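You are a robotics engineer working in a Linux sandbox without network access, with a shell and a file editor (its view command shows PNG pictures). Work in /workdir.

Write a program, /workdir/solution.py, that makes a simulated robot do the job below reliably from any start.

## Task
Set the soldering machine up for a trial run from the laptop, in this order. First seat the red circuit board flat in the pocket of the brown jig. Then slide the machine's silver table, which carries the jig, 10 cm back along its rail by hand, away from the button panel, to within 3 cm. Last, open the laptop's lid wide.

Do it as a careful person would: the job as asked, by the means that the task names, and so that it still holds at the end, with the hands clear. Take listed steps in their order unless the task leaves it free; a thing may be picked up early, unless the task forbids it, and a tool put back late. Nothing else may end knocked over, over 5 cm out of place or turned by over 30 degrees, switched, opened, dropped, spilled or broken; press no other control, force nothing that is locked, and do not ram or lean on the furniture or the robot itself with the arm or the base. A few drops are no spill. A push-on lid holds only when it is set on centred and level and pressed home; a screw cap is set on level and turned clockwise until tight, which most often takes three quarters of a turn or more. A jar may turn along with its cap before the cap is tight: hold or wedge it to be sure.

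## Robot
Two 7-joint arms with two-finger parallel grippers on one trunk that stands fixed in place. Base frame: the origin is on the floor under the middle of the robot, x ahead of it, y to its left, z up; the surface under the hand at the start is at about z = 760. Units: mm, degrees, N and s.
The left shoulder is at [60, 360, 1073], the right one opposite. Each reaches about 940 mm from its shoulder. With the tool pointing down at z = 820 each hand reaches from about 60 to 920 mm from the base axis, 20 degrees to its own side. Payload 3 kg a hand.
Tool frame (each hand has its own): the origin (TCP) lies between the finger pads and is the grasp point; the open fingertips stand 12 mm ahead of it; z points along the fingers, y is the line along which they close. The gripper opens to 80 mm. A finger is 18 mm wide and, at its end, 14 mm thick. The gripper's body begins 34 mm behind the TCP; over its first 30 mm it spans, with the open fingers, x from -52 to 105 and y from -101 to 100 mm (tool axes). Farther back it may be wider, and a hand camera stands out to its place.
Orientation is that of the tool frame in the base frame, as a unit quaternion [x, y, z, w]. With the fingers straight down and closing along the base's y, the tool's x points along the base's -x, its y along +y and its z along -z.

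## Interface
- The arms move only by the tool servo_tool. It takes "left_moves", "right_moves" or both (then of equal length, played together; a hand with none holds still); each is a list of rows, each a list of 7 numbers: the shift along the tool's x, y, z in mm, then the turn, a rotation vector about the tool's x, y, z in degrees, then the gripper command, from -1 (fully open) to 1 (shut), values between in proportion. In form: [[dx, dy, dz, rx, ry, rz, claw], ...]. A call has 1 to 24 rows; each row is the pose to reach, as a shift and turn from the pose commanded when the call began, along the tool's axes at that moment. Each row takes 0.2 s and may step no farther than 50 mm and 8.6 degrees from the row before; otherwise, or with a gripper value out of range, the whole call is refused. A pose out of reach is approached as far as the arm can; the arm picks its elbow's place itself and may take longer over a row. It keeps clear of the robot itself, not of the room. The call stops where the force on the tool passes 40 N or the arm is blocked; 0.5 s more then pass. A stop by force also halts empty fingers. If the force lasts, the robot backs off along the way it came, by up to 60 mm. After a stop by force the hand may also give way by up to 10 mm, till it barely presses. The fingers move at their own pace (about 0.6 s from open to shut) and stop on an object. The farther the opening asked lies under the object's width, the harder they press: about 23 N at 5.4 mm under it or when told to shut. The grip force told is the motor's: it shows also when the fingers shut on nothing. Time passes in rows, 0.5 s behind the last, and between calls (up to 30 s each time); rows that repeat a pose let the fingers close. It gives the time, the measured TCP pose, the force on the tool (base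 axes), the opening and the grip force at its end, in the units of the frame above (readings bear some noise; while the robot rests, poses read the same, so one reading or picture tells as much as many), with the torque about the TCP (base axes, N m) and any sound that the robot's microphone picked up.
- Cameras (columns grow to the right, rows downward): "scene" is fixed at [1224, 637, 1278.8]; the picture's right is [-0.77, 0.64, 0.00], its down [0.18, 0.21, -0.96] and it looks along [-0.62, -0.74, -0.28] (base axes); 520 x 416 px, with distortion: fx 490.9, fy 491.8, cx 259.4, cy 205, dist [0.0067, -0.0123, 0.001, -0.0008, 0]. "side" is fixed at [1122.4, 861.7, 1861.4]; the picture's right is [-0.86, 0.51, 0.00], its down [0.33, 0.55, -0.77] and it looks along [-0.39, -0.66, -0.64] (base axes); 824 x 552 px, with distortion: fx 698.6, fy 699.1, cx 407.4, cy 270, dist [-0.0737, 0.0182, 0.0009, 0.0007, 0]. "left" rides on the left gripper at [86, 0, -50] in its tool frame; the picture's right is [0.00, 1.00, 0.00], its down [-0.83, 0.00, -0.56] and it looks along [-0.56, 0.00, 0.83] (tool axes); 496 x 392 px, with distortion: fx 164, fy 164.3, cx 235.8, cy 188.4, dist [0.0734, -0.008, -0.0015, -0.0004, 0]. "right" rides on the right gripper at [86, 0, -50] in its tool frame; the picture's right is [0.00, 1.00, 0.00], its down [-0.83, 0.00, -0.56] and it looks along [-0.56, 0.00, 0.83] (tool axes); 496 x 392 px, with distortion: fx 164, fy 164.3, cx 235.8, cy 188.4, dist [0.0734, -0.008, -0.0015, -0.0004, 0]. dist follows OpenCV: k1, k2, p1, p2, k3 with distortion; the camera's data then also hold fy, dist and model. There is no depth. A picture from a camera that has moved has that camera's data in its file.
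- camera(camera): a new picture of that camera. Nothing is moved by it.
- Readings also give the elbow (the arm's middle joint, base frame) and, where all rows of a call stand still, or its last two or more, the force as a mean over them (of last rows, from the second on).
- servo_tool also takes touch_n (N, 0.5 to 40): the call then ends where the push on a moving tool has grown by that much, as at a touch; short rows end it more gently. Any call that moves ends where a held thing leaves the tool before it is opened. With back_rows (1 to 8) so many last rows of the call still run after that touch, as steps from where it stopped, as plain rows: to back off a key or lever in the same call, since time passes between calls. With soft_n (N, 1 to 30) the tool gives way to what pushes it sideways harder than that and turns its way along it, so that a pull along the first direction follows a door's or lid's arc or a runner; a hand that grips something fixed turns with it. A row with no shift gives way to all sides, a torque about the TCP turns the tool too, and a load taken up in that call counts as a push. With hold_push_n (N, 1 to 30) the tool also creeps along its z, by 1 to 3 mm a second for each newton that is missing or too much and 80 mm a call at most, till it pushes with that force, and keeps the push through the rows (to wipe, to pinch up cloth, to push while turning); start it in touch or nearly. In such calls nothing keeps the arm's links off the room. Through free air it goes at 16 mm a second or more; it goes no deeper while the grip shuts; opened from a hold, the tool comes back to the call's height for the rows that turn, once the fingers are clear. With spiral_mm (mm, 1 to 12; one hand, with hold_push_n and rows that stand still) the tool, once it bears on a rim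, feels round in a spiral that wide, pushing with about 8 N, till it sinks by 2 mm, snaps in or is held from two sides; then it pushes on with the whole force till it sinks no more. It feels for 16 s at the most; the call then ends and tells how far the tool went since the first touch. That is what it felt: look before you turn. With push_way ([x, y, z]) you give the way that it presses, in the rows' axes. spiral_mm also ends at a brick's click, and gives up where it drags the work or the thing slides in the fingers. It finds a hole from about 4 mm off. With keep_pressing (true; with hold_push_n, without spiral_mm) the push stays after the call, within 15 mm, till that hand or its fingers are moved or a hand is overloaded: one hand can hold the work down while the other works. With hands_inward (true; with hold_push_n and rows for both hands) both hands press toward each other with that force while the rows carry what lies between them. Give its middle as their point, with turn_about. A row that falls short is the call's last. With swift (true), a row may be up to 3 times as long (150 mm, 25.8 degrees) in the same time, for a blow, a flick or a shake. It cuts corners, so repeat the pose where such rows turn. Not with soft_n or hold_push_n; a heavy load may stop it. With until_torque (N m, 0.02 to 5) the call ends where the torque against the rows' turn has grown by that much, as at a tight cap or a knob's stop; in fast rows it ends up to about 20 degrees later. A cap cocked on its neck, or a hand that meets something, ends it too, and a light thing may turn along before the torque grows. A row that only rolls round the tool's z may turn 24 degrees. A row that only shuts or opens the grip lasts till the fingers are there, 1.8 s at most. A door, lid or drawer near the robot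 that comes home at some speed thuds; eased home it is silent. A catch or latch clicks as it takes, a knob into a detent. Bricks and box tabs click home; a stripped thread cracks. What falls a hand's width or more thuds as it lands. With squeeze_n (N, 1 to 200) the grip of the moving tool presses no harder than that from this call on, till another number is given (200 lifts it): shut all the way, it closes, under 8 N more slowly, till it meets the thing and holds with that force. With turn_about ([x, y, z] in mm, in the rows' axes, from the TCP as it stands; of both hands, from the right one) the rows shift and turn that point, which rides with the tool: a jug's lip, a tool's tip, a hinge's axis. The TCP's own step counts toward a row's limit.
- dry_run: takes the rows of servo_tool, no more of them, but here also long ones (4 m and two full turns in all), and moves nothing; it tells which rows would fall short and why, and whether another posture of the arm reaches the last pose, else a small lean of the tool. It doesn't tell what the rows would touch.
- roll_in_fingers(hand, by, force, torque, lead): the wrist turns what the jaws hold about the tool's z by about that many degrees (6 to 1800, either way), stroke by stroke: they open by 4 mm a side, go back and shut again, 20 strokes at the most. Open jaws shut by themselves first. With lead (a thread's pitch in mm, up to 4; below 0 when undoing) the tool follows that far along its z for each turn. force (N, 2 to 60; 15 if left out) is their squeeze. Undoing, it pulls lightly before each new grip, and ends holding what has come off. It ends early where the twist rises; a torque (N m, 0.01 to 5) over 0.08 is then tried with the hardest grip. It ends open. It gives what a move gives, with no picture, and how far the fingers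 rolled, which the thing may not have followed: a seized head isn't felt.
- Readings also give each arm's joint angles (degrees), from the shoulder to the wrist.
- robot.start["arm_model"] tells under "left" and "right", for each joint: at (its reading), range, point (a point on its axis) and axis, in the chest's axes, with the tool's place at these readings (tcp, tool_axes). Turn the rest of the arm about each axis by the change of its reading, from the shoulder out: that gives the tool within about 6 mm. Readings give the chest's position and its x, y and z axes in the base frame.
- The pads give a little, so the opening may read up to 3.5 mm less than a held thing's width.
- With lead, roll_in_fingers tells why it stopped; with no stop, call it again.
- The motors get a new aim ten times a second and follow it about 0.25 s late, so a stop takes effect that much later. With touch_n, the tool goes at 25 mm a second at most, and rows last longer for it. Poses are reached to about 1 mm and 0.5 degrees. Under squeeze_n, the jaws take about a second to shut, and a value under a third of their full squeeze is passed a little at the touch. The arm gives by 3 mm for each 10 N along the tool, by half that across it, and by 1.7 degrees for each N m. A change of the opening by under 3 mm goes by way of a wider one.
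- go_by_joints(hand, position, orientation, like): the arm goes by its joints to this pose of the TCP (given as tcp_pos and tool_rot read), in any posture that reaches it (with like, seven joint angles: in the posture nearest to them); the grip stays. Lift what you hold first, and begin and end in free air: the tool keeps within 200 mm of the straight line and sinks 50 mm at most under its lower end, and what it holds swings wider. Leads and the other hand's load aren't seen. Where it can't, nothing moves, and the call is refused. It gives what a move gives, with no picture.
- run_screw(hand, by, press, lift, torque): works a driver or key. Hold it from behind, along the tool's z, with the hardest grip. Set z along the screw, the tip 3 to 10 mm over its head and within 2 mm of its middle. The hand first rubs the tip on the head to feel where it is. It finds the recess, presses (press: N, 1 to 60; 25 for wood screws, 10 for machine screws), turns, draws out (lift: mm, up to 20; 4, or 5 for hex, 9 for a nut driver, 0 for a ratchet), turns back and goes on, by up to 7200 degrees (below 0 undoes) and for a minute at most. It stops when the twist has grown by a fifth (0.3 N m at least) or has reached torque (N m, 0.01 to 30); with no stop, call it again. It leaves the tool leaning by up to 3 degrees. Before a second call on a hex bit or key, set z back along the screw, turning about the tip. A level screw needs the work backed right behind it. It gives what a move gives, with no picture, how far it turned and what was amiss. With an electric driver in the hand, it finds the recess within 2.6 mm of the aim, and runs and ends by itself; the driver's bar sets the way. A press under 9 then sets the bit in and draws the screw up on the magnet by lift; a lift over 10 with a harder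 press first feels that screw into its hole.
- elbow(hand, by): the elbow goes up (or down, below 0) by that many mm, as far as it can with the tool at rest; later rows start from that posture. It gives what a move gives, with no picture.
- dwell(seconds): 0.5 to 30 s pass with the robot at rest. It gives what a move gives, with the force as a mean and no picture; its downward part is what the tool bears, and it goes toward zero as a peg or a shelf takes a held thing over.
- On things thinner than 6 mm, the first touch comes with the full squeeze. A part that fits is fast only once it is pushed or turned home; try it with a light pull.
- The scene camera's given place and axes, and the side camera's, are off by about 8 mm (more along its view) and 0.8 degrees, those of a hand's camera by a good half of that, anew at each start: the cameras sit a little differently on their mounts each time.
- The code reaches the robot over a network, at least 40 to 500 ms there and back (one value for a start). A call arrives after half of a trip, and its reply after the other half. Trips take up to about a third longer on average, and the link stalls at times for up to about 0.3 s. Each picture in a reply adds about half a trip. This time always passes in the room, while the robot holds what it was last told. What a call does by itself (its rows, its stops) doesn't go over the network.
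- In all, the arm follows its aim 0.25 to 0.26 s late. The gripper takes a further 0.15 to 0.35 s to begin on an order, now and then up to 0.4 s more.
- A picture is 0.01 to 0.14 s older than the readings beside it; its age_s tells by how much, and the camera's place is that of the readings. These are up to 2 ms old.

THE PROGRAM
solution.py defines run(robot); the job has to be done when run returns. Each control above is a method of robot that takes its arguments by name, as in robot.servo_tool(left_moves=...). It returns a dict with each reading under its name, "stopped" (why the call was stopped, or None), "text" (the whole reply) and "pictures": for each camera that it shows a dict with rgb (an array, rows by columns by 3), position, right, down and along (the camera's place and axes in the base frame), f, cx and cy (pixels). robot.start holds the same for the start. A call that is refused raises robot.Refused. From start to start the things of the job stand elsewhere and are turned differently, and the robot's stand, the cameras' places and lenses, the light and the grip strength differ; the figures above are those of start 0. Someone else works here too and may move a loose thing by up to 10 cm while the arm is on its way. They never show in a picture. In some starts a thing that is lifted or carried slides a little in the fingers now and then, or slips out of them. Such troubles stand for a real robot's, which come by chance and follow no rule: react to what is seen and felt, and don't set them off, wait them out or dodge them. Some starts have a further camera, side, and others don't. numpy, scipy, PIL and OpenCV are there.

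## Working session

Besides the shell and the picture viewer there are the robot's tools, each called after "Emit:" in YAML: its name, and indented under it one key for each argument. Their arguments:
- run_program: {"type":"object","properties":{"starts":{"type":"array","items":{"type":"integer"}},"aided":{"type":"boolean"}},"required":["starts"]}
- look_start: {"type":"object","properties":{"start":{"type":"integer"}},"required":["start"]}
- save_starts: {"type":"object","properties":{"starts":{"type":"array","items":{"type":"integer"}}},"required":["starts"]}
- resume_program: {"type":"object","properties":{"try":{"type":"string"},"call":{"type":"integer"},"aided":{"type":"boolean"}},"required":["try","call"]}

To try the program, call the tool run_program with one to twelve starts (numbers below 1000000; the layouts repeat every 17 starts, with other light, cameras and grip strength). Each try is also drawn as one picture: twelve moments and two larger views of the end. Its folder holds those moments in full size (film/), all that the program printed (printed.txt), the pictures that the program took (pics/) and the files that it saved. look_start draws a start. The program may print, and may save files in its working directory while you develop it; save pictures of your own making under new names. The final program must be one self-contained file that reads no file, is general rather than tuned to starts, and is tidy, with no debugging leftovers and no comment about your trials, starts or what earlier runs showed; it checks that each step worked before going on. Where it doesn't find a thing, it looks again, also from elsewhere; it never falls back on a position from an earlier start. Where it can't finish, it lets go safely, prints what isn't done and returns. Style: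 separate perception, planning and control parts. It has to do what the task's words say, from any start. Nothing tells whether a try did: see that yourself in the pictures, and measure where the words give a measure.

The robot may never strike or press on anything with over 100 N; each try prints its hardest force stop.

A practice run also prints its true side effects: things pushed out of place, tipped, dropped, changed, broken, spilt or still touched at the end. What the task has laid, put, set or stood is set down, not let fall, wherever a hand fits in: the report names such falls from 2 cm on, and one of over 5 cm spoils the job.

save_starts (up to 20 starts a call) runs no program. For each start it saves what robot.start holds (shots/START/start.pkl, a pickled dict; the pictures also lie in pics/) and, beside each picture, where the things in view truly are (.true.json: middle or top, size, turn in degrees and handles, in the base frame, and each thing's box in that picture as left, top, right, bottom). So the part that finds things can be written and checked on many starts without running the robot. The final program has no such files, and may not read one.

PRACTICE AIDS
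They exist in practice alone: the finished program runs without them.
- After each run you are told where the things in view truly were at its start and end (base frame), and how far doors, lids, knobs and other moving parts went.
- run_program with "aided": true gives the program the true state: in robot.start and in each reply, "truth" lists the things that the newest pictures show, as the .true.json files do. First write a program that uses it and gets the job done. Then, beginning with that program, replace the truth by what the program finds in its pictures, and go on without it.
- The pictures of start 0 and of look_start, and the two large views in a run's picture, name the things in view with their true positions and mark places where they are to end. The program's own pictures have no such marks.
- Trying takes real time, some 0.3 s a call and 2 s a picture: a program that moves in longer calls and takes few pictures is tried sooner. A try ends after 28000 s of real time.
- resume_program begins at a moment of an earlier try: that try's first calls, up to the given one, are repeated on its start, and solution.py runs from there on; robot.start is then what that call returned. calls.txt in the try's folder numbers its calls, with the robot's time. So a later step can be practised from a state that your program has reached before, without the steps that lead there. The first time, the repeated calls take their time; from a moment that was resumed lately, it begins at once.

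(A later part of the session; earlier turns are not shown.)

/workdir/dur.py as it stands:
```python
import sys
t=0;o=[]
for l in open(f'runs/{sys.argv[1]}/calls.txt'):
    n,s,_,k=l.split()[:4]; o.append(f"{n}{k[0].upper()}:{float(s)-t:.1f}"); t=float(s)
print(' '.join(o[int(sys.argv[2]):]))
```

Emit:
run_program:
  starts: [253,254,255,256,257,258,259,260,261,262,263,264]

```text
start 253: the program ran to its end; ended at 174 s after 121 calls; force stops 0; side effects: none; picture: runs/047_start253/film.png
truly, at the start (base frame, mm): circuit board middle [240.0, 25.0, 766.0], turned 89.0 degrees; jig pocket top [780.0, 270.0, 960.0], turned -90.0 degrees; sliding table middle [854.0, 250.0, 929.0], slid to -0.0 (shut 0.0, open 380.0); laptop lid middle [802.0, -265.0, 791.0], turned to -0.0 degrees (shut 0.0, open 135.0); board jig middle [780.0, 270.0, 956.0], turned -90.0 degrees; blue in button middle [695.0, 237.0, 844.0], slid to -0.0 (shut 0.0, open 3.0); green cycle button middle [695.0, 212.0, 844.0], slid to -0.0 (shut 0.0, open 3.0); rubber stamp middle [515.0, -300.0, 794.0], turned -85.0 degrees; white out button middle [695.0, 237.0, 812.0], slid to -0.0 (shut 0.0, open 3.0); yellow reset button middle [695.0, 211.0, 812.0], slid to -0.0 (shut 0.0, open 3.0); job card middle [530.0, -160.0, 761.0], turned -93.0 degrees; soldering station switch middle [689.0, 613.0, 964.0], turned to -12.0 degrees (shut -12.0, open 12.0)
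truly, at the end (base frame, mm): circuit board middle [881.0, 269.0, 966.0], turned 90.0 degrees; jig pocket top [880.0, 268.0, 960.0], turned -90.0 degrees; sliding table middle [954.0, 250.0, 929.0], slid to 100.8 (shut 0.0, open 380.0); laptop lid middle [963.0, -324.0, 872.0], turned to 128.0 degrees (shut 0.0, open 135.0); tester lid middle [360.0, -460.0, 843.0], turned to -0.0 degrees (shut 0.0, open 105.0); circuit board middle [435.0, 242.0, 769.0], turned -91.0 degrees; pen middle [550.0, 370.0, 765.0], turned -8.0 degrees; ink pad middle [535.0, -405.0, 766.0], turned -88.0 degrees; yellow reset button middle [695.0, 211.0, 812.0], slid to -0.0 (shut 0.0, open 3.0); test button middle [343.0, -556.0, 813.0], slid to -0.0 (shut 0.0, open 3.0); board tester middle [365.0, -500.0, 803.0], turned -90.0 degrees; circuit board middle [440.0, 518.0, 769.0], turned -90.0 degrees; blue board tray middle [435.0, 150.0, 766.0], turned -90.0 degrees; rubber stamp middle [515.0, -300.0, 794.0], turned -85.0 degrees; charger lead middle [583.0, -607.0, 767.0]; board tester cord middle [591.0, -646.0, 767.0]
truly, parts that move: sliding table slides from 0 (shut) to 380 (open) mm: -0 at the start, -0 to 100.8 on the way, 100.8 at the end; laptop lid turns from 0 (shut) to 135 (open) degrees: -0 at the start, -0 to 128 on the way, 128 at the end; blue in button slides from 0 (shut) to 3 (open) mm: -0 at the start, -0 to -0 on the way, -0 at the end; green cycle button slides from 0 (shut) to 3 (open) mm: -0 at the start, -0 to -0 on the way, -0 at the end; white out button slides from 0 (shut) to 3 (open) mm: -0 at the start, -0 to -0 on the way, -0 at the end; yellow reset button slides from 0 (shut) to 3 (open) mm: -0 at the start, -0 to -0 on the way, -0 at the end;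 soldering station switch turns from -12 (shut) to 12 (open) degrees: -12 at the start, -12 to -12 on the way, -12 at the end; tester lid turns from 0 (shut) to 105 (open) degrees: -0 at the start, -0 to -0 on the way, -0 at the end
Done: the board is seated, the table is slid back and the laptop is open.

start 254: the program ran to its end; ended at 160 s after 90 calls; force stops 0; side effects: none; picture: runs/047_start254/film.png
truly, at the start (base frame, mm): circuit board middle [293.0, -72.0, 766.0], turned -137.0 degrees; jig pocket top [780.0, 220.0, 960.0], turned -90.0 degrees; sliding table middle [853.0, 200.0, 929.0], slid to -0.0 (shut 0.0, open 380.0); laptop lid middle [802.0, -315.0, 791.0], turned to -0.0 degrees (shut 0.0, open 135.0); board jig middle [780.0, 220.0, 956.0], turned -90.0 degrees; green cycle button middle [694.0, 162.0, 844.0], slid to -0.0 (shut 0.0, open 3.0); blue in button middle [694.0, 187.0, 844.0], slid to -0.0 (shut 0.0, open 3.0); yellow reset button middle [694.0, 161.0, 812.0], slid to -0.0 (shut 0.0, open 3.0); white out button middle [694.0, 187.0, 812.0], slid to -0.0 (shut 0.0, open 3.0); circuit board middle [535.0, 143.0, 769.0], turned -91.0 degrees; rubber stamp middle [515.0, -350.0, 794.0], turned -85.0 degrees; table power switch middle [695.0, -23.0, 816.0], turned to 12.0 degrees (shut -12.0, open 12.0); red emergency stop middle [681.0, -52.0, 822.0], slid to 0.0 (shut 0.0, open 6.0); blue board tray middle [535.0, 51.0, 766.0], turned -90.0 degrees
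truly, at the end (base frame, mm): circuit board middle [880.0, 220.0, 966.0], turned -90.0 degrees; jig pocket top [880.0, 220.0, 960.0], turned -90.0 degrees; sliding table middle [953.0, 200.0, 929.0], slid to 100.0 (shut 0.0, open 380.0); laptop lid middle [963.0, -374.0, 872.0], turned to 128.1 degrees (shut 0.0, open 135.0); tester lid middle [361.0, -510.0, 843.0], turned to -0.0 degrees (shut 0.0, open 105.0); pen middle [550.0, 320.0, 765.0], turned -8.0 degrees; green cycle button middle [694.0, 162.0, 844.0], slid to -0.0 (shut 0.0, open 3.0); ink pad middle [535.0, -455.0, 766.0], turned -88.0 degrees; rubber stamp middle [515.0, -350.0, 794.0], turned -85.0 degrees; white out button middle [694.0, 187.0, 812.0], slid to -0.0 (shut 0.0, open 3.0); circuit board middle [535.0, 143.0, 769.0], turned -91.0 degrees; board tester middle [365.0, -550.0, 803.0], turned -90.0 degrees; test button middle [343.0, -606.0, 813.0], slid to -0.0 (shut 0.0, open 3.0); yellow reset button middle [694.0, 161.0, 812.0], slid to -0.0 (shut 0.0, open 3.0)
truly, parts that move: sliding table slides from 0 (shut) to 380 (open) mm: -0 at the start, -0 to 100 on the way, 100 at the end; laptop lid turns from 0 (shut) to 135 (open) degrees: -0 at the start, -0 to 128.1 on the way, 128.1 at the end; green cycle button slides from 0 (shut) to 3 (open) mm: -0 at the start, -0 to -0 on the way, -0 at the end; blue in button slides from 0 (shut) to 3 (open) mm: -0 at the start, -0 to -0 on the way, -0 at the end; yellow reset button slides from 0 (shut) to 3 (open) mm: -0 at the start, -0 to -0 on the way, -0 at the end; white out button slides from 0 (shut) to 3 (open) mm: -0 at the start, -0 to -0 on the way, -0 at the end; table power switch turns from -12 (shut) to 12 (open) degrees: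 12 at the start, 12 to 12 on the way, 12 at the end; red emergency stop slides from 0 (shut) to 6 (open) mm: 0 at the start, 0 to 0 on the way, 0 at the end
Done: the board is seated, the table is slid back and the laptop is open.

start 255: the program ran to its end; ended at 144 s after 89 calls; force stops 0; side effects: none; picture: runs/047_start255/film.png
truly, at the start (base frame, mm): circuit board middle [265.0, 26.0, 766.0], turned 71.0 degrees; jig pocket top [780.0, 270.0, 960.0], turned -90.0 degrees; sliding table middle [854.0, 250.0, 929.0], slid to -0.0 (shut 0.0, open 380.0); laptop lid middle [802.0, -265.0, 791.0], turned to -0.0 degrees (shut 0.0, open 135.0); board jig middle [780.0, 270.0, 956.0], turned -90.0 degrees
truly, at the end (base frame, mm): circuit board middle [880.0, 269.0, 966.0], turned 90.0 degrees; jig pocket top [880.0, 270.0, 960.0], turned -90.0 degrees; sliding table middle [953.0, 250.0, 929.0], slid to 99.8 (shut 0.0, open 380.0); laptop lid middle [963.0, -324.0, 872.0], turned to 128.0 degrees (shut 0.0, open 135.0); tester lid middle [360.0, -460.0, 843.0], turned to -0.0 degrees (shut 0.0, open 105.0); pen middle [550.0, 370.0, 765.0], turned -8.0 degrees; circuit board middle [535.0, 214.0, 769.0], turned -91.0 degrees; white out button middle [695.0, 237.0, 812.0], slid to -0.0 (shut 0.0, open 3.0); circuit board middle [540.0, 490.0, 769.0], turned -90.0 degrees; yellow reset button middle [695.0, 211.0, 812.0], slid to -0.0 (shut 0.0, open 3.0); ink pad middle [535.0, -405.0, 766.0], turned -88.0 degrees; test button middle [343.0, -556.0, 813.0], slid to -0.0 (shut 0.0, open 3.0); board tester middle [365.0, -500.0, 803.0], turned -90.0 degrees; charger lead middle [583.0, -607.0, 767.0]; rubber stamp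 middle [515.0, -300.0, 794.0], turned -85.0 degrees; blue board tray middle [535.0, 122.0, 766.0], turned -90.0 degrees
truly, parts that move: sliding table slides from 0 (shut) to 380 (open) mm: -0 at the start, -0 to 99.8 on the way, 99.8 at the end; laptop lid turns from 0 (shut) to 135 (open) degrees: -0 at the start, -0 to 128 on the way, 128 at the end; tester lid turns from 0 (shut) to 105 (open) degrees: -0 at the start, -0 to -0 on the way, -0 at the end; test button slides from 0 (shut) to 3 (open) mm: -0 at the start, -0 to -0 on the way, -0 at the end; soldering station switch turns from -12 (shut) to 12 (open) degrees: -12 at the start, -12 to -12 on the way, -12 at the end; red emergency stop slides from 0 (shut) to 6 (open) mm: 0 at the start, 0 to 0 on the way, 0 at the end; blue in button slides from 0 (shut) to 3 (open) mm: -0 at the start, -0 to -0 on the way, -0 at the end; green cycle button slides from 0 (shut) to 3 (open) mm: -0 at the start, -0 to -0 on the way, -0 at the end
Done: the board is seated, the table is slid back and the laptop is open.

start 256: the program ran to its end; ended at 184 s after 98 calls; force stops 0; side effects: none; picture: runs/047_start256/film.png
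truly, at the start (base frame, mm): circuit board middle [371.0, 11.0, 766.0], turned -168.0 degrees; jig pocket top [780.0, 170.0, 960.0], turned -90.0 degrees; sliding table middle [853.0, 150.0, 929.0], slid to -0.0 (shut 0.0, open 380.0); laptop lid middle [802.0, -365.0, 791.0], turned to -0.0 degrees (shut 0.0, open 135.0); board jig middle [780.0, 170.0, 956.0], turned -90.0 degrees; blue in button middle [695.0, 137.0, 844.0], slid to -0.0 (shut 0.0, open 3.0); green cycle button middle [695.0, 112.0, 844.0], slid to -0.0 (shut 0.0, open 3.0); circuit board middle [484.0, 142.0, 769.0], turned -91.0 degrees; job card middle [530.0, -260.0, 761.0], turned -93.0 degrees; red emergency stop middle [681.0, -102.0, 822.0], slid to 0.0 (shut 0.0, open 6.0); rubber stamp middle [515.0, -400.0, 794.0], turned -85.0 degrees; pen middle [550.0, 270.0, 765.0], turned -8.0 degrees; blue board tray middle [484.0, 50.0, 766.0], turned -90.0 degrees; soldering station switch middle [689.0, 513.0, 964.0], turned to -12.0 degrees (shut -12.0, open 12.0); table power switch middle [695.0, -73.0, 816.0], turned to 12.0 degrees (shut -12.0, open 12.0)
truly, at the end (base frame, mm): circuit board middle [881.0, 170.0, 966.0], turned -90.0 degrees; jig pocket top [881.0, 170.0, 960.0], turned -90.0 degrees; sliding table middle [954.0, 150.0, 929.0], slid to 100.9 (shut 0.0, open 380.0); laptop lid middle [964.0, -424.0, 871.0], turned to 128.7 degrees (shut 0.0, open 135.0); tester lid middle [360.0, -560.0, 843.0], turned to -0.0 degrees (shut 0.0, open 105.0); circuit board middle [489.0, 418.0, 769.0], turned -90.0 degrees; pen middle [550.0, 270.0, 765.0], turned -8.0 degrees; rubber stamp middle [515.0, -400.0, 794.0], turned -85.0 degrees; ink pad middle [535.0, -505.0,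 766.0], turned -88.0 degrees; blue in button middle [695.0, 137.0, 844.0], slid to -0.0 (shut 0.0, open 3.0); circuit board middle [489.0, 510.0, 769.0], turned -92.0 degrees; circuit board middle [484.0, 142.0, 769.0], turned -91.0 degrees; black board tray middle [489.0, 510.0, 766.0], turned -90.0 degrees; green cycle button middle [695.0, 112.0, 844.0], slid to -0.0 (shut 0.0, open 3.0); board tester middle [365.0, -600.0, 803.0], turned -90.0 degrees; white out button middle [695.0, 137.0, 812.0], slid to -0.0 (shut 0.0, open 3.0)
truly, parts that move: sliding table slides from 0 (shut) to 380 (open) mm: -0 at the start, -0 to 100.9 on the way, 100.9 at the end; laptop lid turns from 0 (shut) to 135 (open) degrees: -0 at the start, -0 to 128.7 on the way, 128.7 at the end; blue in button slides from 0 (shut) to 3 (open) mm: -0 at the start, -0 to -0 on the way, -0 at the end; green cycle button slides from 0 (shut) to 3 (open) mm: -0 at the start, -0 to -0 on the way, -0 at the end; red emergency stop slides from 0 (shut) to 6 (open) mm: 0 at the start, 0 to 0 on the way, 0 at the end; soldering station switch turns from -12 (shut) to 12 (open) degrees: -12 at the start, -12 to -12 on the way, -12 at the end; table power switch turns from -12 (shut) to 12 (open) degrees: 12 at the start, 12 to 12 on the way, 12 at the end; tester lid turns from 0 (shut) to 105 (open) degrees: -0 at the start, -0 to -0 on the way, -0 at the end
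Done: the board is seated, the table is slid back and the laptop is open.

start 257: the program ran to its end; ended at 163 s after 103 calls; force stops 0; side effects: none; picture: runs/047_start257/film.png
truly, at the start (base frame, mm): circuit board middle [294.0, 24.0, 766.0], turned 165.0 degrees; jig pocket top [780.0, 170.0, 960.0], turned -90.0 degrees; sliding table middle [853.0, 150.0, 929.0], slid to -0.0 (shut 0.0, open 380.0); laptop lid middle [802.0, -365.0, 791.0], turned to -0.0 degrees (shut 0.0, open 135.0); board jig middle [780.0, 170.0, 956.0], turned -90.0 degrees; blue in button middle [694.0, 137.0, 844.0], slid to -0.0 (shut 0.0, open 3.0); green cycle button middle [694.0, 112.0, 844.0], slid to -0.0 (shut 0.0, open 3.0); table power switch middle [695.0, -73.0, 816.0], turned to 12.0 degrees (shut -12.0, open 12.0); soldering station switch middle [689.0, 513.0, 964.0], turned to -12.0 degrees (shut -12.0, open 12.0); circuit board middle [535.0, 93.0, 769.0], turned -91.0 degrees; red emergency stop middle [681.0, -102.0, 822.0], slid to 0.0 (shut 0.0, open 6.0); soldering iron middle [874.0, 379.0, 905.0], turned -90.0 degrees
truly, at the end (base frame, mm): circuit board middle [881.0, 168.0, 966.0], turned -90.0 degrees; jig pocket top [880.0, 169.0, 960.0], turned -90.0 degrees; sliding table middle [953.0, 150.0, 929.0], slid to 99.3 (shut 0.0, open 380.0); laptop lid middle [963.0, -424.0, 873.0], turned to 127.5 degrees (shut 0.0, open 135.0); circuit board middle [540.0, 369.0, 769.0], turned -90.0 degrees; tester lid middle [361.0, -560.0, 843.0], turned to -0.0 degrees (shut 0.0, open 105.0); pen middle [550.0, 270.0, 765.0], turned -8.0 degrees; rubber stamp middle [515.0, -400.0, 794.0], turned -85.0 degrees;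 circuit board middle [540.0, 461.0, 769.0], turned -92.0 degrees; ink pad middle [535.0, -505.0, 766.0], turned -88.0 degrees; black board tray middle [540.0, 461.0, 766.0], turned -90.0 degrees; blue in button middle [694.0, 137.0, 844.0], slid to -0.0 (shut 0.0, open 3.0); green cycle button middle [694.0, 112.0, 844.0], slid to -0.0 (shut 0.0, open 3.0); board tester middle [365.0, -600.0, 803.0], turned -90.0 degrees; circuit board middle [540.0, 553.0, 769.0], turned -88.0 degrees; white out button middle [694.0, 137.0, 812.0], slid to -0.0 (shut 0.0, open 3.0)
truly, parts that move: sliding table slides from 0 (shut) to 380 (open) mm: -0 at the start, -0 to 99.3 on the way, 99.3 at the end; laptop lid turns from 0 (shut) to 135 (open) degrees: -0 at the start, -0 to 127.5 on the way, 127.5 at the end; blue in button slides from 0 (shut) to 3 (open) mm: -0 at the start, -0 to -0 on the way, -0 at the end; green cycle button slides from 0 (shut) to 3 (open) mm: -0 at the start, -0 to -0 on the way, -0 at the end; table power switch turns from -12 (shut) to 12 (open) degrees: 12 at the start, 12 to 12 on the way, 12 at the end; soldering station switch turns from -12 (shut) to 12 (open) degrees: -12 at the start, -12 to -12 on the way, -12 at the end; red emergency stop slides from 0 (shut) to 6 (open) mm: 0 at the start, 0 to 0 on the way, 0 at the end; tester lid turns from 0 (shut) to 105 (open) degrees: -0 at the start, -0 to -0 on the way, -0 at the end
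Done: the board is seated, the table is slid back and the laptop is open.

start 258: the program ran to its end; ended at 148 s after 93 calls; force stops 0; side effects: none; picture: runs/047_start258/film.png
truly, at the start (base frame, mm): circuit board middle [385.0, 29.0, 766.0], turned -140.0 degrees; jig pocket top [780.0, 320.0, 960.0], turned -90.0 degrees; sliding table middle [853.0, 300.0, 929.0], slid to -0.0 (shut 0.0, open 380.0); laptop lid middle [802.0, -215.0, 791.0], turned to -0.0 degrees (shut 0.0, open 135.0); board jig middle [780.0, 320.0, 956.0], turned -90.0 degrees
truly, at the end (base frame, mm): circuit board middle [881.0, 320.0, 966.0], turned -90.0 degrees; jig pocket top [881.0, 320.0, 960.0], turned -90.0 degrees; sliding table middle [954.0, 300.0, 929.0], slid to 100.9 (shut 0.0, open 380.0); laptop lid middle [963.0, -274.0, 872.0], turned to 127.9 degrees (shut 0.0, open 135.0); circuit board middle [535.0, 341.0, 769.0], turned -91.0 degrees; tester lid middle [361.0, -410.0, 843.0], turned to -0.0 degrees (shut 0.0, open 105.0); blue board tray middle [535.0, 249.0, 766.0], turned -90.0 degrees; pen middle [550.0, 420.0, 765.0], turned -8.0 degrees; test button middle [343.0, -506.0, 813.0], slid to -0.0 (shut 0.0, open 3.0); charger lead middle [583.0, -557.0, 767.0]; board tester middle [365.0, -450.0, 803.0], turned -90.0 degrees; board tester plug middle [723.0, -655.0, 830.0], turned -90.0 degrees; ink pad middle [535.0, -355.0, 766.0], turned -88.0 degrees; board tester cord middle [591.0, -596.0, 767.0]; board jig middle [881.0, 320.0, 956.0], turned -90.0 degrees
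truly, parts that move: sliding table slides from 0 (shut) to 380 (open) mm: -0 at the start, -0 to 100.9 on the way, 100.9 at the end; laptop lid turns from 0 (shut) to 135 (open) degrees: -0 at the start, -0 to 127.9 on the way, 127.9 at the end; tester lid turns from 0 (shut) to 105 (open) degrees: -0 at the start, -0 to -0 on the way, -0 at the end; test button slides from 0 (shut) to 3 (open) mm: -0 at the start, -0 to -0 on the way, -0 at the end; green cycle button slides from 0 (shut) to 3 (open) mm: -0 at the start, -0 to -0 on the way, -0 at the end; blue in button slides from 0 (shut) to 3 (open) mm: -0 at the start, -0 to -0 on the way, -0 at the end; red emergency stop slides from 0 (shut) to 6 (open) mm: 0 at the start, 0 to 0 on the way, 0 at the end; white out button slides from 0 (shut) to 3 (open) mm: -0 at the start, -0 to -0 on the way, -0 at the end
Done: the board is seated, the table is slid back and the laptop is open.

start 259: the program ran to its end; ended at 155 s after 98 calls; force stops 0; side effects: none; picture: runs/047_start259/film.png
truly, at the start (base frame, mm): circuit board middle [420.0, -52.0, 766.0], turned 176.0 degrees; jig pocket top [780.0, 320.0, 960.0], turned -90.0 degrees; sliding table middle [854.0, 300.0, 929.0], slid to -0.0 (shut 0.0, open 380.0); laptop lid middle [802.0, -215.0, 791.0], turned to -0.0 degrees (shut 0.0, open 135.0); board jig middle [780.0, 320.0, 956.0], turned -90.0 degrees; green cycle button middle [695.0, 262.0, 844.0], slid to -0.0 (shut 0.0, open 3.0); blue in button middle [695.0, 287.0, 844.0], slid to -0.0 (shut 0.0, open 3.0); yellow reset button middle [695.0, 261.0, 812.0], slid to -0.0 (shut 0.0, open 3.0); white out button middle [695.0, 287.0, 812.0], slid to -0.0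 (shut 0.0, open 3.0); rubber stamp middle [515.0, -250.0, 794.0], turned -85.0 degrees; table power switch middle [695.0, 77.0, 816.0], turned to 12.0 degrees (shut -12.0, open 12.0); red emergency stop middle [681.0, 48.0, 822.0], slid to 0.0 (shut 0.0, open 6.0); circuit board middle [535.0, 228.0, 769.0], turned -91.0 degrees
truly, at the end (base frame, mm): circuit board middle [880.0, 319.0, 966.0], turned -90.0 degrees; jig pocket top [880.0, 320.0, 960.0], turned -90.0 degrees; sliding table middle [954.0, 300.0, 929.0], slid to 100.3 (shut 0.0, open 380.0); laptop lid middle [963.0, -274.0, 872.0], turned to 127.8 degrees (shut 0.0, open 135.0); tester lid middle [360.0, -410.0, 843.0], turned to -0.0 degrees (shut 0.0, open 105.0); circuit board middle [535.0, 228.0, 769.0], turned -91.0 degrees; pen middle [550.0, 420.0, 765.0], turned -8.0 degrees; test button middle [343.0, -506.0, 813.0], slid to -0.0 (shut 0.0, open 3.0); charger lead middle [583.0, -557.0, 767.0]; circuit board middle [540.0, 504.0, 769.0], turned -90.0 degrees; board tester middle [365.0, -450.0, 803.0], turned -90.0 degrees; board tester plug middle [723.0, -655.0, 830.0], turned -90.0 degrees; ink pad middle [535.0, -355.0, 766.0], turned -88.0 degrees; board tester cord middle [591.0, -596.0, 767.0]; blue board tray middle [535.0, 136.0, 766.0], turned -90.0 degrees; board jig middle [880.0, 320.0, 956.0], turned -90.0 degrees
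truly, parts that move: sliding table slides from 0 (shut) to 380 (open) mm: -0 at the start, -0 to 100.3 on the way, 100.3 at the end; laptop lid turns from 0 (shut) to 135 (open) degrees: -0 at the start, -0 to 127.8 on the way, 127.8 at the end; green cycle button slides from 0 (shut) to 3 (open) mm: -0 at the start, -0 to -0 on the way, -0 at the end; blue in button slides from 0 (shut) to 3 (open) mm: -0 at the start, -0 to -0 on the way, -0 at the end; yellow reset button slides from 0 (shut) to 3 (open) mm: -0 at the start, -0 to -0 on the way, -0 at the end; white out button slides from 0 (shut) to 3 (open) mm: -0 at the start, -0 to -0 on the way, -0 at the end; table power switch turns from -12 (shut) to 12 (open) degrees: 12 at the start, 12 to 12 on the way, 12 at the end; red emergency stop slides from 0 (shut) to 6 (open) mm: 0 at the start, 0 to 0 on the way, 0 at the end
Done: the board is seated, the table is slid back and the laptop is open.

start 260: the program ran to its end; ended at 149 s after 92 calls; force stops 0; side effects: none; picture: runs/047_start260/film.png
truly, at the start (base frame, mm): circuit board middle [291.0, -223.0, 766.0], turned -162.0 degrees; jig pocket top [780.0, 170.0, 960.0], turned -90.0 degrees; sliding table middle [853.0, 150.0, 929.0], slid to -0.0 (shut 0.0, open 380.0); laptop lid middle [802.0, -365.0, 791.0], turned to -0.0 degrees (shut 0.0, open 135.0); board jig middle [780.0, 170.0, 956.0], turned -90.0 degrees; green cycle button middle [695.0, 112.0, 844.0], slid to -0.0 (shut 0.0, open 3.0); white out button middle [695.0, 137.0, 812.0], slid to -0.0 (shut 0.0, open 3.0); table power switch middle [695.0, -73.0, 816.0], turned to 12.0 degrees (shut -12.0, open 12.0)
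truly, at the end (base frame, mm): circuit board middle [880.0, 170.0, 966.0], turned -90.0 degrees; jig pocket top [880.0, 170.0, 960.0], turned -90.0 degrees; sliding table middle [954.0, 150.0, 929.0], slid to 100.5 (shut 0.0, open 380.0); laptop lid middle [963.0, -424.0, 872.0], turned to 127.8 degrees (shut 0.0, open 135.0); tester lid middle [360.0, -560.0, 843.0], turned to -0.0 degrees (shut 0.0, open 105.0); rubber stamp middle [515.0, -400.0, 794.0], turned -85.0 degrees; black board tray middle [540.0, 445.0, 766.0], turned -90.0 degrees; ink pad middle [535.0, -505.0, 766.0], turned -88.0 degrees; blue in button middle [695.0, 137.0, 844.0], slid to -0.0 (shut 0.0, open 3.0); green cycle button middle [695.0, 112.0, 844.0], slid to -0.0 (shut 0.0, open 3.0); board tester middle [365.0, -600.0, 803.0], turned -90.0 degrees; white out button middle [695.0, 137.0, 812.0], slid to -0.0 (shut 0.0, open 3.0)
truly, parts that move: sliding table slides from 0 (shut) to 380 (open) mm: -0 at the start, -0 to 100.5 on the way, 100.5 at the end; laptop lid turns from 0 (shut) to 135 (open) degrees: -0 at the start, -0 to 127.8 on the way, 127.8 at the end; green cycle button slides from 0 (shut) to 3 (open) mm: -0 at the start, -0 to -0 on the way, -0 at the end; white out button slides from 0 (shut) to 3 (open) mm: -0 at the start, -0 to -0 on the way, -0 at the end; table power switch turns from -12 (shut) to 12 (open) degrees: 12 at the start, 12 to 12 on the way, 12 at the end; tester lid turns from 0 (shut) to 105 (open) degrees: -0 at the start, -0 to -0 on the way, -0 at the end; soldering station switch turns from -12 (shut) to 12 (open) degrees: -12 at the start, -12 to -12 on the way, -12 at the end; blue in button slides from 0 (shut) to 3 (open) mm: -0 at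 the start, -0 to -0 on the way, -0 at the end
Done: the board is seated, the table is slid back and the laptop is open.

start 261: the program ran to its end; ended at 181 s after 99 calls; force stops 0; side effects: none; picture: runs/047_start261/film.png
truly, at the start (base frame, mm): circuit board middle [446.0, -65.0, 766.0], turned -102.0 degrees; jig pocket top [780.0, 220.0, 960.0], turned -90.0 degrees; sliding table middle [854.0, 200.0, 929.0], slid to -0.0 (shut 0.0, open 380.0); laptop lid middle [802.0, -315.0, 791.0], turned to -0.0 degrees (shut 0.0, open 135.0); rubber stamp middle [515.0, -350.0, 794.0], turned -85.0 degrees; job card middle [530.0, -210.0, 761.0], turned -93.0 degrees; red emergency stop middle [681.0, -52.0, 822.0], slid to 0.0 (shut 0.0, open 6.0)
truly, at the end (base frame, mm): circuit board middle [882.0, 220.0, 966.0], turned -90.0 degrees; jig pocket top [882.0, 220.0, 960.0], turned -90.0 degrees; sliding table middle [955.0, 200.0, 929.0], slid to 102.0 (shut 0.0, open 380.0); laptop lid middle [963.0, -374.0, 872.0], turned to 127.8 degrees (shut 0.0, open 135.0); tester lid middle [360.0, -510.0, 843.0], turned to -0.0 degrees (shut 0.0, open 105.0); pen middle [550.0, 320.0, 765.0], turned -8.0 degrees; circuit board middle [535.0, 243.0, 769.0], turned -91.0 degrees; green cycle button middle [695.0, 162.0, 844.0], slid to -0.0 (shut 0.0, open 3.0); ink pad middle [535.0, -455.0, 766.0], turned -88.0 degrees; rubber stamp middle [515.0, -350.0, 794.0], turned -85.0 degrees; white out button middle [695.0, 187.0, 812.0], slid to -0.0 (shut 0.0, open 3.0); blue board tray middle [535.0, 151.0, 766.0], turned -90.0 degrees; board tester middle [365.0, -550.0, 803.0], turned -90.0 degrees; circuit board middle [540.0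, 519.0, 769.0], turned -90.0 degrees; test button middle [343.0, -606.0, 813.0], slid to -0.0 (shut 0.0, open 3.0); yellow reset button middle [695.0, 161.0, 812.0], slid to -0.0 (shut 0.0, open 3.0)
truly, parts that move: sliding table slides from 0 (shut) to 380 (open) mm: -0 at the start, -0 to 102 on the way, 102 at the end; laptop lid turns from 0 (shut) to 135 (open) degrees: -0 at the start, -0 to 127.8 on the way, 127.8 at the end; red emergency stop slides from 0 (shut) to 6 (open) mm: 0 at the start, 0 to 0 on the way, 0 at the end; tester lid turns from 0 (shut) to 105 (open) degrees: -0 at the start, -0 to -0 on the way, -0 at the end; test button slides from 0 (shut) to 3 (open) mm: -0 at the start, -0 to -0 on the way, -0 at the end; blue in button slides from 0 (shut) to 3 (open) mm: -0 at the start, -0 to -0 on the way, -0 at the end; green cycle button slides from 0 (shut) to 3 (open) mm: -0 at the start, -0 to -0 on the way, -0 at the end; white out button slides from 0 (shut) to 3 (open) mm: -0 at the start, -0 to -0 on the way, -0 at the end
Done: the board is seated, the table is slid back and the laptop is open.

start 262: the program ran to its end; ended at 165 s after 95 calls; force stops 0; side effects: none; picture: runs/047_start262/film.png
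truly, at the start (base frame, mm): circuit board middle [273.0, 86.0, 766.0], turned -102.0 degrees; jig pocket top [780.0, 170.0, 960.0], turned -90.0 degrees; sliding table middle [853.0, 150.0, 929.0], slid to -0.0 (shut 0.0, open 380.0); laptop lid middle [802.0, -365.0, 791.0], turned to -0.0 degrees (shut 0.0, open 135.0); board jig middle [780.0, 170.0, 956.0], turned -90.0 degrees; blue in button middle [694.0, 137.0, 844.0], slid to -0.0 (shut 0.0, open 3.0); green cycle button middle [694.0, 112.0, 844.0], slid to -0.0 (shut 0.0, open 3.0); circuit board middle [424.0, 142.0, 769.0], turned -91.0 degrees; pen middle [550.0, 270.0, 765.0], turned -8.0 degrees; soldering station switch middle [689.0, 513.0, 964.0], turned to -12.0 degrees (shut -12.0, open 12.0); blue board tray middle [424.0, 50.0, 766.0], turned -90.0 degrees
truly, at the end (base frame, mm): circuit board middle [880.0, 170.0, 966.0], turned -90.0 degrees; jig pocket top [880.0, 170.0, 960.0], turned -90.0 degrees; sliding table middle [953.0, 150.0, 929.0], slid to 100.0 (shut 0.0, open 380.0); laptop lid middle [963.0, -424.0, 872.0], turned to 128.0 degrees (shut 0.0, open 135.0); tester lid middle [361.0, -560.0, 843.0], turned to -0.0 degrees (shut 0.0, open 105.0); circuit board middle [429.0, 418.0, 769.0], turned -90.0 degrees; pen middle [550.0, 270.0, 765.0], turned -8.0 degrees; rubber stamp middle [515.0, -400.0, 794.0], turned -85.0 degrees; ink pad middle [535.0, -505.0, 766.0], turned -88.0 degrees; blue in button middle [694.0, 137.0, 844.0], slid to -0.0 (shut 0.0, open 3.0); circuit board middle [429.0, 510.0, 769.0], turned -92.0 degrees; circuit board middle [424.0, 142.0, 769.0], turned -91.0 degrees; black board tray middle [429.0, 510.0, 766.0], turned -90.0 degrees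; green cycle button middle [694.0, 112.0, 844.0], slid to -0.0 (shut 0.0, open 3.0); board tester middle [365.0, -600.0, 803.0], turned -90.0 degrees; white out button middle [694.0, 137.0, 812.0], slid to -0.0 (shut 0.0, open 3.0)
truly, parts that move: sliding table slides from 0 (shut) to 380 (open) mm: -0 at the start, -0 to 100 on the way, 100 at the end; laptop lid turns from 0 (shut) to 135 (open) degrees: -0 at the start, -0 to 128 on the way, 128 at the end; blue in button slides from 0 (shut) to 3 (open) mm: -0 at the start, -0 to -0 on the way, -0 at the end; green cycle button slides from 0 (shut) to 3 (open) mm: -0 at the start, -0 to -0 on the way, -0 at the end; soldering station switch turns from -12 (shut) to 12 (open) degrees: -12 at the start, -12 to -12 on the way, -12 at the end; tester lid turns from 0 (shut) to 105 (open) degrees: -0 at the start, -0 to -0 on the way, -0 at the end; test button slides from 0 (shut) to 3 (open) mm: -0 at the start, -0 to -0 on the way, -0 at the end; plus key slides from 0 (shut) to 2 (open) mm: -0 at the start, -0 to -0 on the way, -0 at the end
Done: the board is seated, the table is slid back and the laptop is open.

start 263: the program ran to its end; ended at 158 s after 90 calls; force stops 0; side effects: none; picture: runs/047_start263/film.png
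truly, at the start (base frame, mm): circuit board middle [263.0, 71.0, 766.0], turned 147.0 degrees; jig pocket top [780.0, 220.0, 960.0], turned -90.0 degrees; sliding table middle [854.0, 200.0, 929.0], slid to -0.0 (shut 0.0, open 380.0); laptop lid middle [802.0, -315.0, 791.0], turned to -0.0 degrees (shut 0.0, open 135.0); board jig middle [780.0, 220.0, 956.0], turned -90.0 degrees
truly, at the end (base frame, mm): circuit board middle [880.0, 219.0, 966.0], turned -90.0 degrees; jig pocket top [880.0, 220.0, 960.0], turned -90.0 degrees; sliding table middle [953.0, 200.0, 929.0], slid to 99.9 (shut 0.0, open 380.0); laptop lid middle [964.0, -374.0, 871.0], turned to 128.6 degrees (shut 0.0, open 135.0); tester lid middle [360.0, -510.0, 843.0], turned to -0.0 degrees (shut 0.0, open 105.0); pen middle [550.0, 320.0, 765.0], turned -8.0 degrees; blue in button middle [695.0, 187.0, 844.0], slid to -0.0 (shut 0.0, open 3.0); circuit board middle [479.0, 192.0, 769.0], turned -91.0 degrees; circuit board middle [484.0, 468.0, 769.0], turned -90.0 degrees; green cycle button middle [695.0, 162.0, 844.0], slid to -0.0 (shut 0.0, open 3.0); ink pad middle [535.0, -455.0, 766.0], turned -88.0 degrees; rubber stamp middle [515.0, -350.0, 794.0], turned -85.0 degrees; white out button middle [695.0, 187.0, 812.0], slid to -0.0 (shut 0.0, open 3.0); board tester middle [365.0, -550.0, 803.0], turned -90.0 degrees; test button middle [343.0, -606.0, 813.0], slid to -0.0 (shut 0.0, open 3.0); yellow reset button middle [695.0, 161.0, 812.0], slid to -0.0 (shut 0.0, open 3.0)
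truly, parts that move: sliding table slides from 0 (shut) to 380 (open) mm: -0 at the start, -0 to 99.9 on the way, 99.9 at the end; laptop lid turns from 0 (shut) to 135 (open) degrees: -0 at the start, -0 to 128.6 on the way, 128.6 at the end; tester lid turns from 0 (shut) to 105 (open) degrees: -0 at the start, -0 to -0 on the way, -0 at the end; test button slides from 0 (shut) to 3 (open) mm: -0 at the start, -0 to -0 on the way, -0 at the end; blue in button slides from 0 (shut) to 3 (open) mm: -0 at the start, -0 to -0 on the way, -0 at the end; green cycle button slides from 0 (shut) to 3 (open) mm: -0 at the start, -0 to -0 on the way, -0 at the end; soldering station switch turns from -12 (shut) to 12 (open) degrees: -12 at the start, -12 to -12 on the way, -12 at the end; table power switch turns from -12 (shut) to 12 (open) degrees: 12 at the start, 12 to 12 on the way, 12 at the end
Done: the board is seated, the table is slid back and the laptop is open.

start 264: the program ran to its end; ended at 211 s after 138 calls; force stops 0; side effects: pen was pushed out of place; picture: runs/047_start264/film.png
truly, at the start (base frame, mm): circuit board middle [299.0, 75.0, 766.0], turned -73.0 degrees; jig pocket top [780.0, 320.0, 960.0], turned -90.0 degrees; sliding table middle [854.0, 300.0, 929.0], slid to -0.0 (shut 0.0, open 380.0); laptop lid middle [802.0, -215.0, 791.0], turned to -0.0 degrees (shut 0.0, open 135.0); board jig middle [780.0, 320.0, 956.0], turned -90.0 degrees; blue in button middle [695.0, 287.0, 844.0], slid to -0.0 (shut 0.0, open 3.0); green cycle button middle [695.0, 262.0, 844.0], slid to -0.0 (shut 0.0, open 3.0); circuit board middle [429.0, 292.0, 769.0], turned -91.0 degrees
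truly, at the end (base frame, mm): circuit board middle [881.0, 320.0, 966.0], turned -90.0 degrees; jig pocket top [881.0, 320.0, 960.0], turned -90.0 degrees; sliding table middle [954.0, 300.0, 929.0], slid to 100.7 (shut 0.0, open 380.0); laptop lid middle [963.0, -274.0, 873.0], turned to 127.7 degrees (shut 0.0, open 135.0); circuit board middle [429.0, 292.0, 769.0], turned -91.0 degrees; tester lid middle [360.0, -410.0, 843.0], turned to -0.0 degrees (shut 0.0, open 105.0); pen middle [549.0, 420.0, 764.0], turned -11.0 degrees; blue board tray middle [429.0, 200.0, 766.0], turned -90.0 degrees; test button middle [343.0, -506.0, 813.0], slid to -0.0 (shut 0.0, open 3.0); charger lead middle [583.0, -557.0, 767.0]; board tester plug middle [723.0, -655.0, 830.0], turned -90.0 degrees; board tester middle [365.0, -450.0, 803.0], turned -90.0 degrees; board tester cord middle [591.0, -596.0, 767.0]; ink pad middle [535.0, -355.0, 766.0], turned -88.0 degrees; board jig middle [881.0, 320.0, 956.0], turned -90.0 degrees
truly, parts that move: sliding table slides from 0 (shut) to 380 (open) mm: -0 at the start, -0 to 100.7 on the way, 100.7 at the end; laptop lid turns from 0 (shut) to 135 (open) degrees: -0 at the start, -0 to 127.7 on the way, 127.7 at the end; blue in button slides from 0 (shut) to 3 (open) mm: -0 at the start, -0 to -0 on the way, -0 at the end; green cycle button slides from 0 (shut) to 3 (open) mm: -0 at the start, -0 to -0 on the way, -0 at the end; tester lid turns from 0 (shut) to 105 (open) degrees: -0 at the start, -0 to -0 on the way, -0 at the end; test button slides from 0 (shut) to 3 (open) mm: -0 at the start, -0 to -0 on the way, -0 at the end; yellow reset button slides from 0 (shut) to 3 (open) mm: -0 at the start, -0 to -0 on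 the way, -0 at the end; white out button slides from 0 (shut) to 3 (open) mm: -0 at the start, -0 to -0 on the way, -0 at the end
Done: the board is seated, the table is slid back and the laptop is open.
```

```bash
cd /workdir && cmp solution.py final_v5.py && echo same && ls runs/047_start264 && cat runs/047_start264/printed.txt | head -50 && python3 dur.py 047_start264 18
```

```text
same
calls.txt
film
film.png
pics
printed.txt
solution.py
Done: the board is seated, the table is slid back and the laptop is open.
19C:0.1 20S:1.5 21C:0.1 22S:2.4 23S:1.3 24S:1.0 25C:0.1 26S:2.9 27C:0.1 28C:0.3 29S:1.6 30S:1.0 31S:1.8 32C:0.1 33S:1.9 34S:1.4 35C:0.0 36S:2.6 37S:1.4 38S:2.7 39S:1.6 40S:1.0 41C:0.1 42S:2.9 43S:1.6 44C:0.1 45S:1.6 46C:0.0 47C:0.3 48S:1.6 49S:1.0 50S:1.6 51C:0.1 52S:1.8 53S:1.4 54C:0.1 55S:4.6 56S:1.6 57S:3.0 58S:1.0 59C:0.1 60S:2.0 61S:1.6 62C:0.1 63S:1.5 64C:0.1 65C:0.2 66S:1.7 67S:1.0 68S:1.5 69S:1.6 70C:0.1 71S:1.1 72S:1.6 73S:1.0 74S:1.6 75C:0.1 76S:1.9 77S:1.3 78C:0.1 79S:3.4 80C:0.1 81S:5.0 82C:0.1 83S:2.0 84C:0.1 85S:3.4 86S:1.1 87S:1.0 88S:1.0 89S:1.4 90C:0.1 91S:1.7 92S:3.8 93S:2.6 94S:4.2 95S:1.2 96S:1.0 97S:1.6 98S:1.2 99S:1.4 100S:1.7 101S:0.9 102S:1.1 103S:1.1 104C:0.1 105S:1.3 106S:1.0 107S:1.1 108S:0.9 109C:0.3 110S:2.3 111S:0.9 112S:3.2 113S:1.7 114C:0.1 115S:2.0 116C:0.1 117S:3.8 118S:2.3 119S:1.6 120S:1.6 121S:2.0 122S:1.0 123S:3.4 124S:1.8 125S:4.2 126S:1.2 127S:1.6 128S:2.6 129S:5.5 130S:5.4 131S:3.6 132S:2.2 133S:2.8 134C:0.3 135S:1.0 136S:2.3
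```

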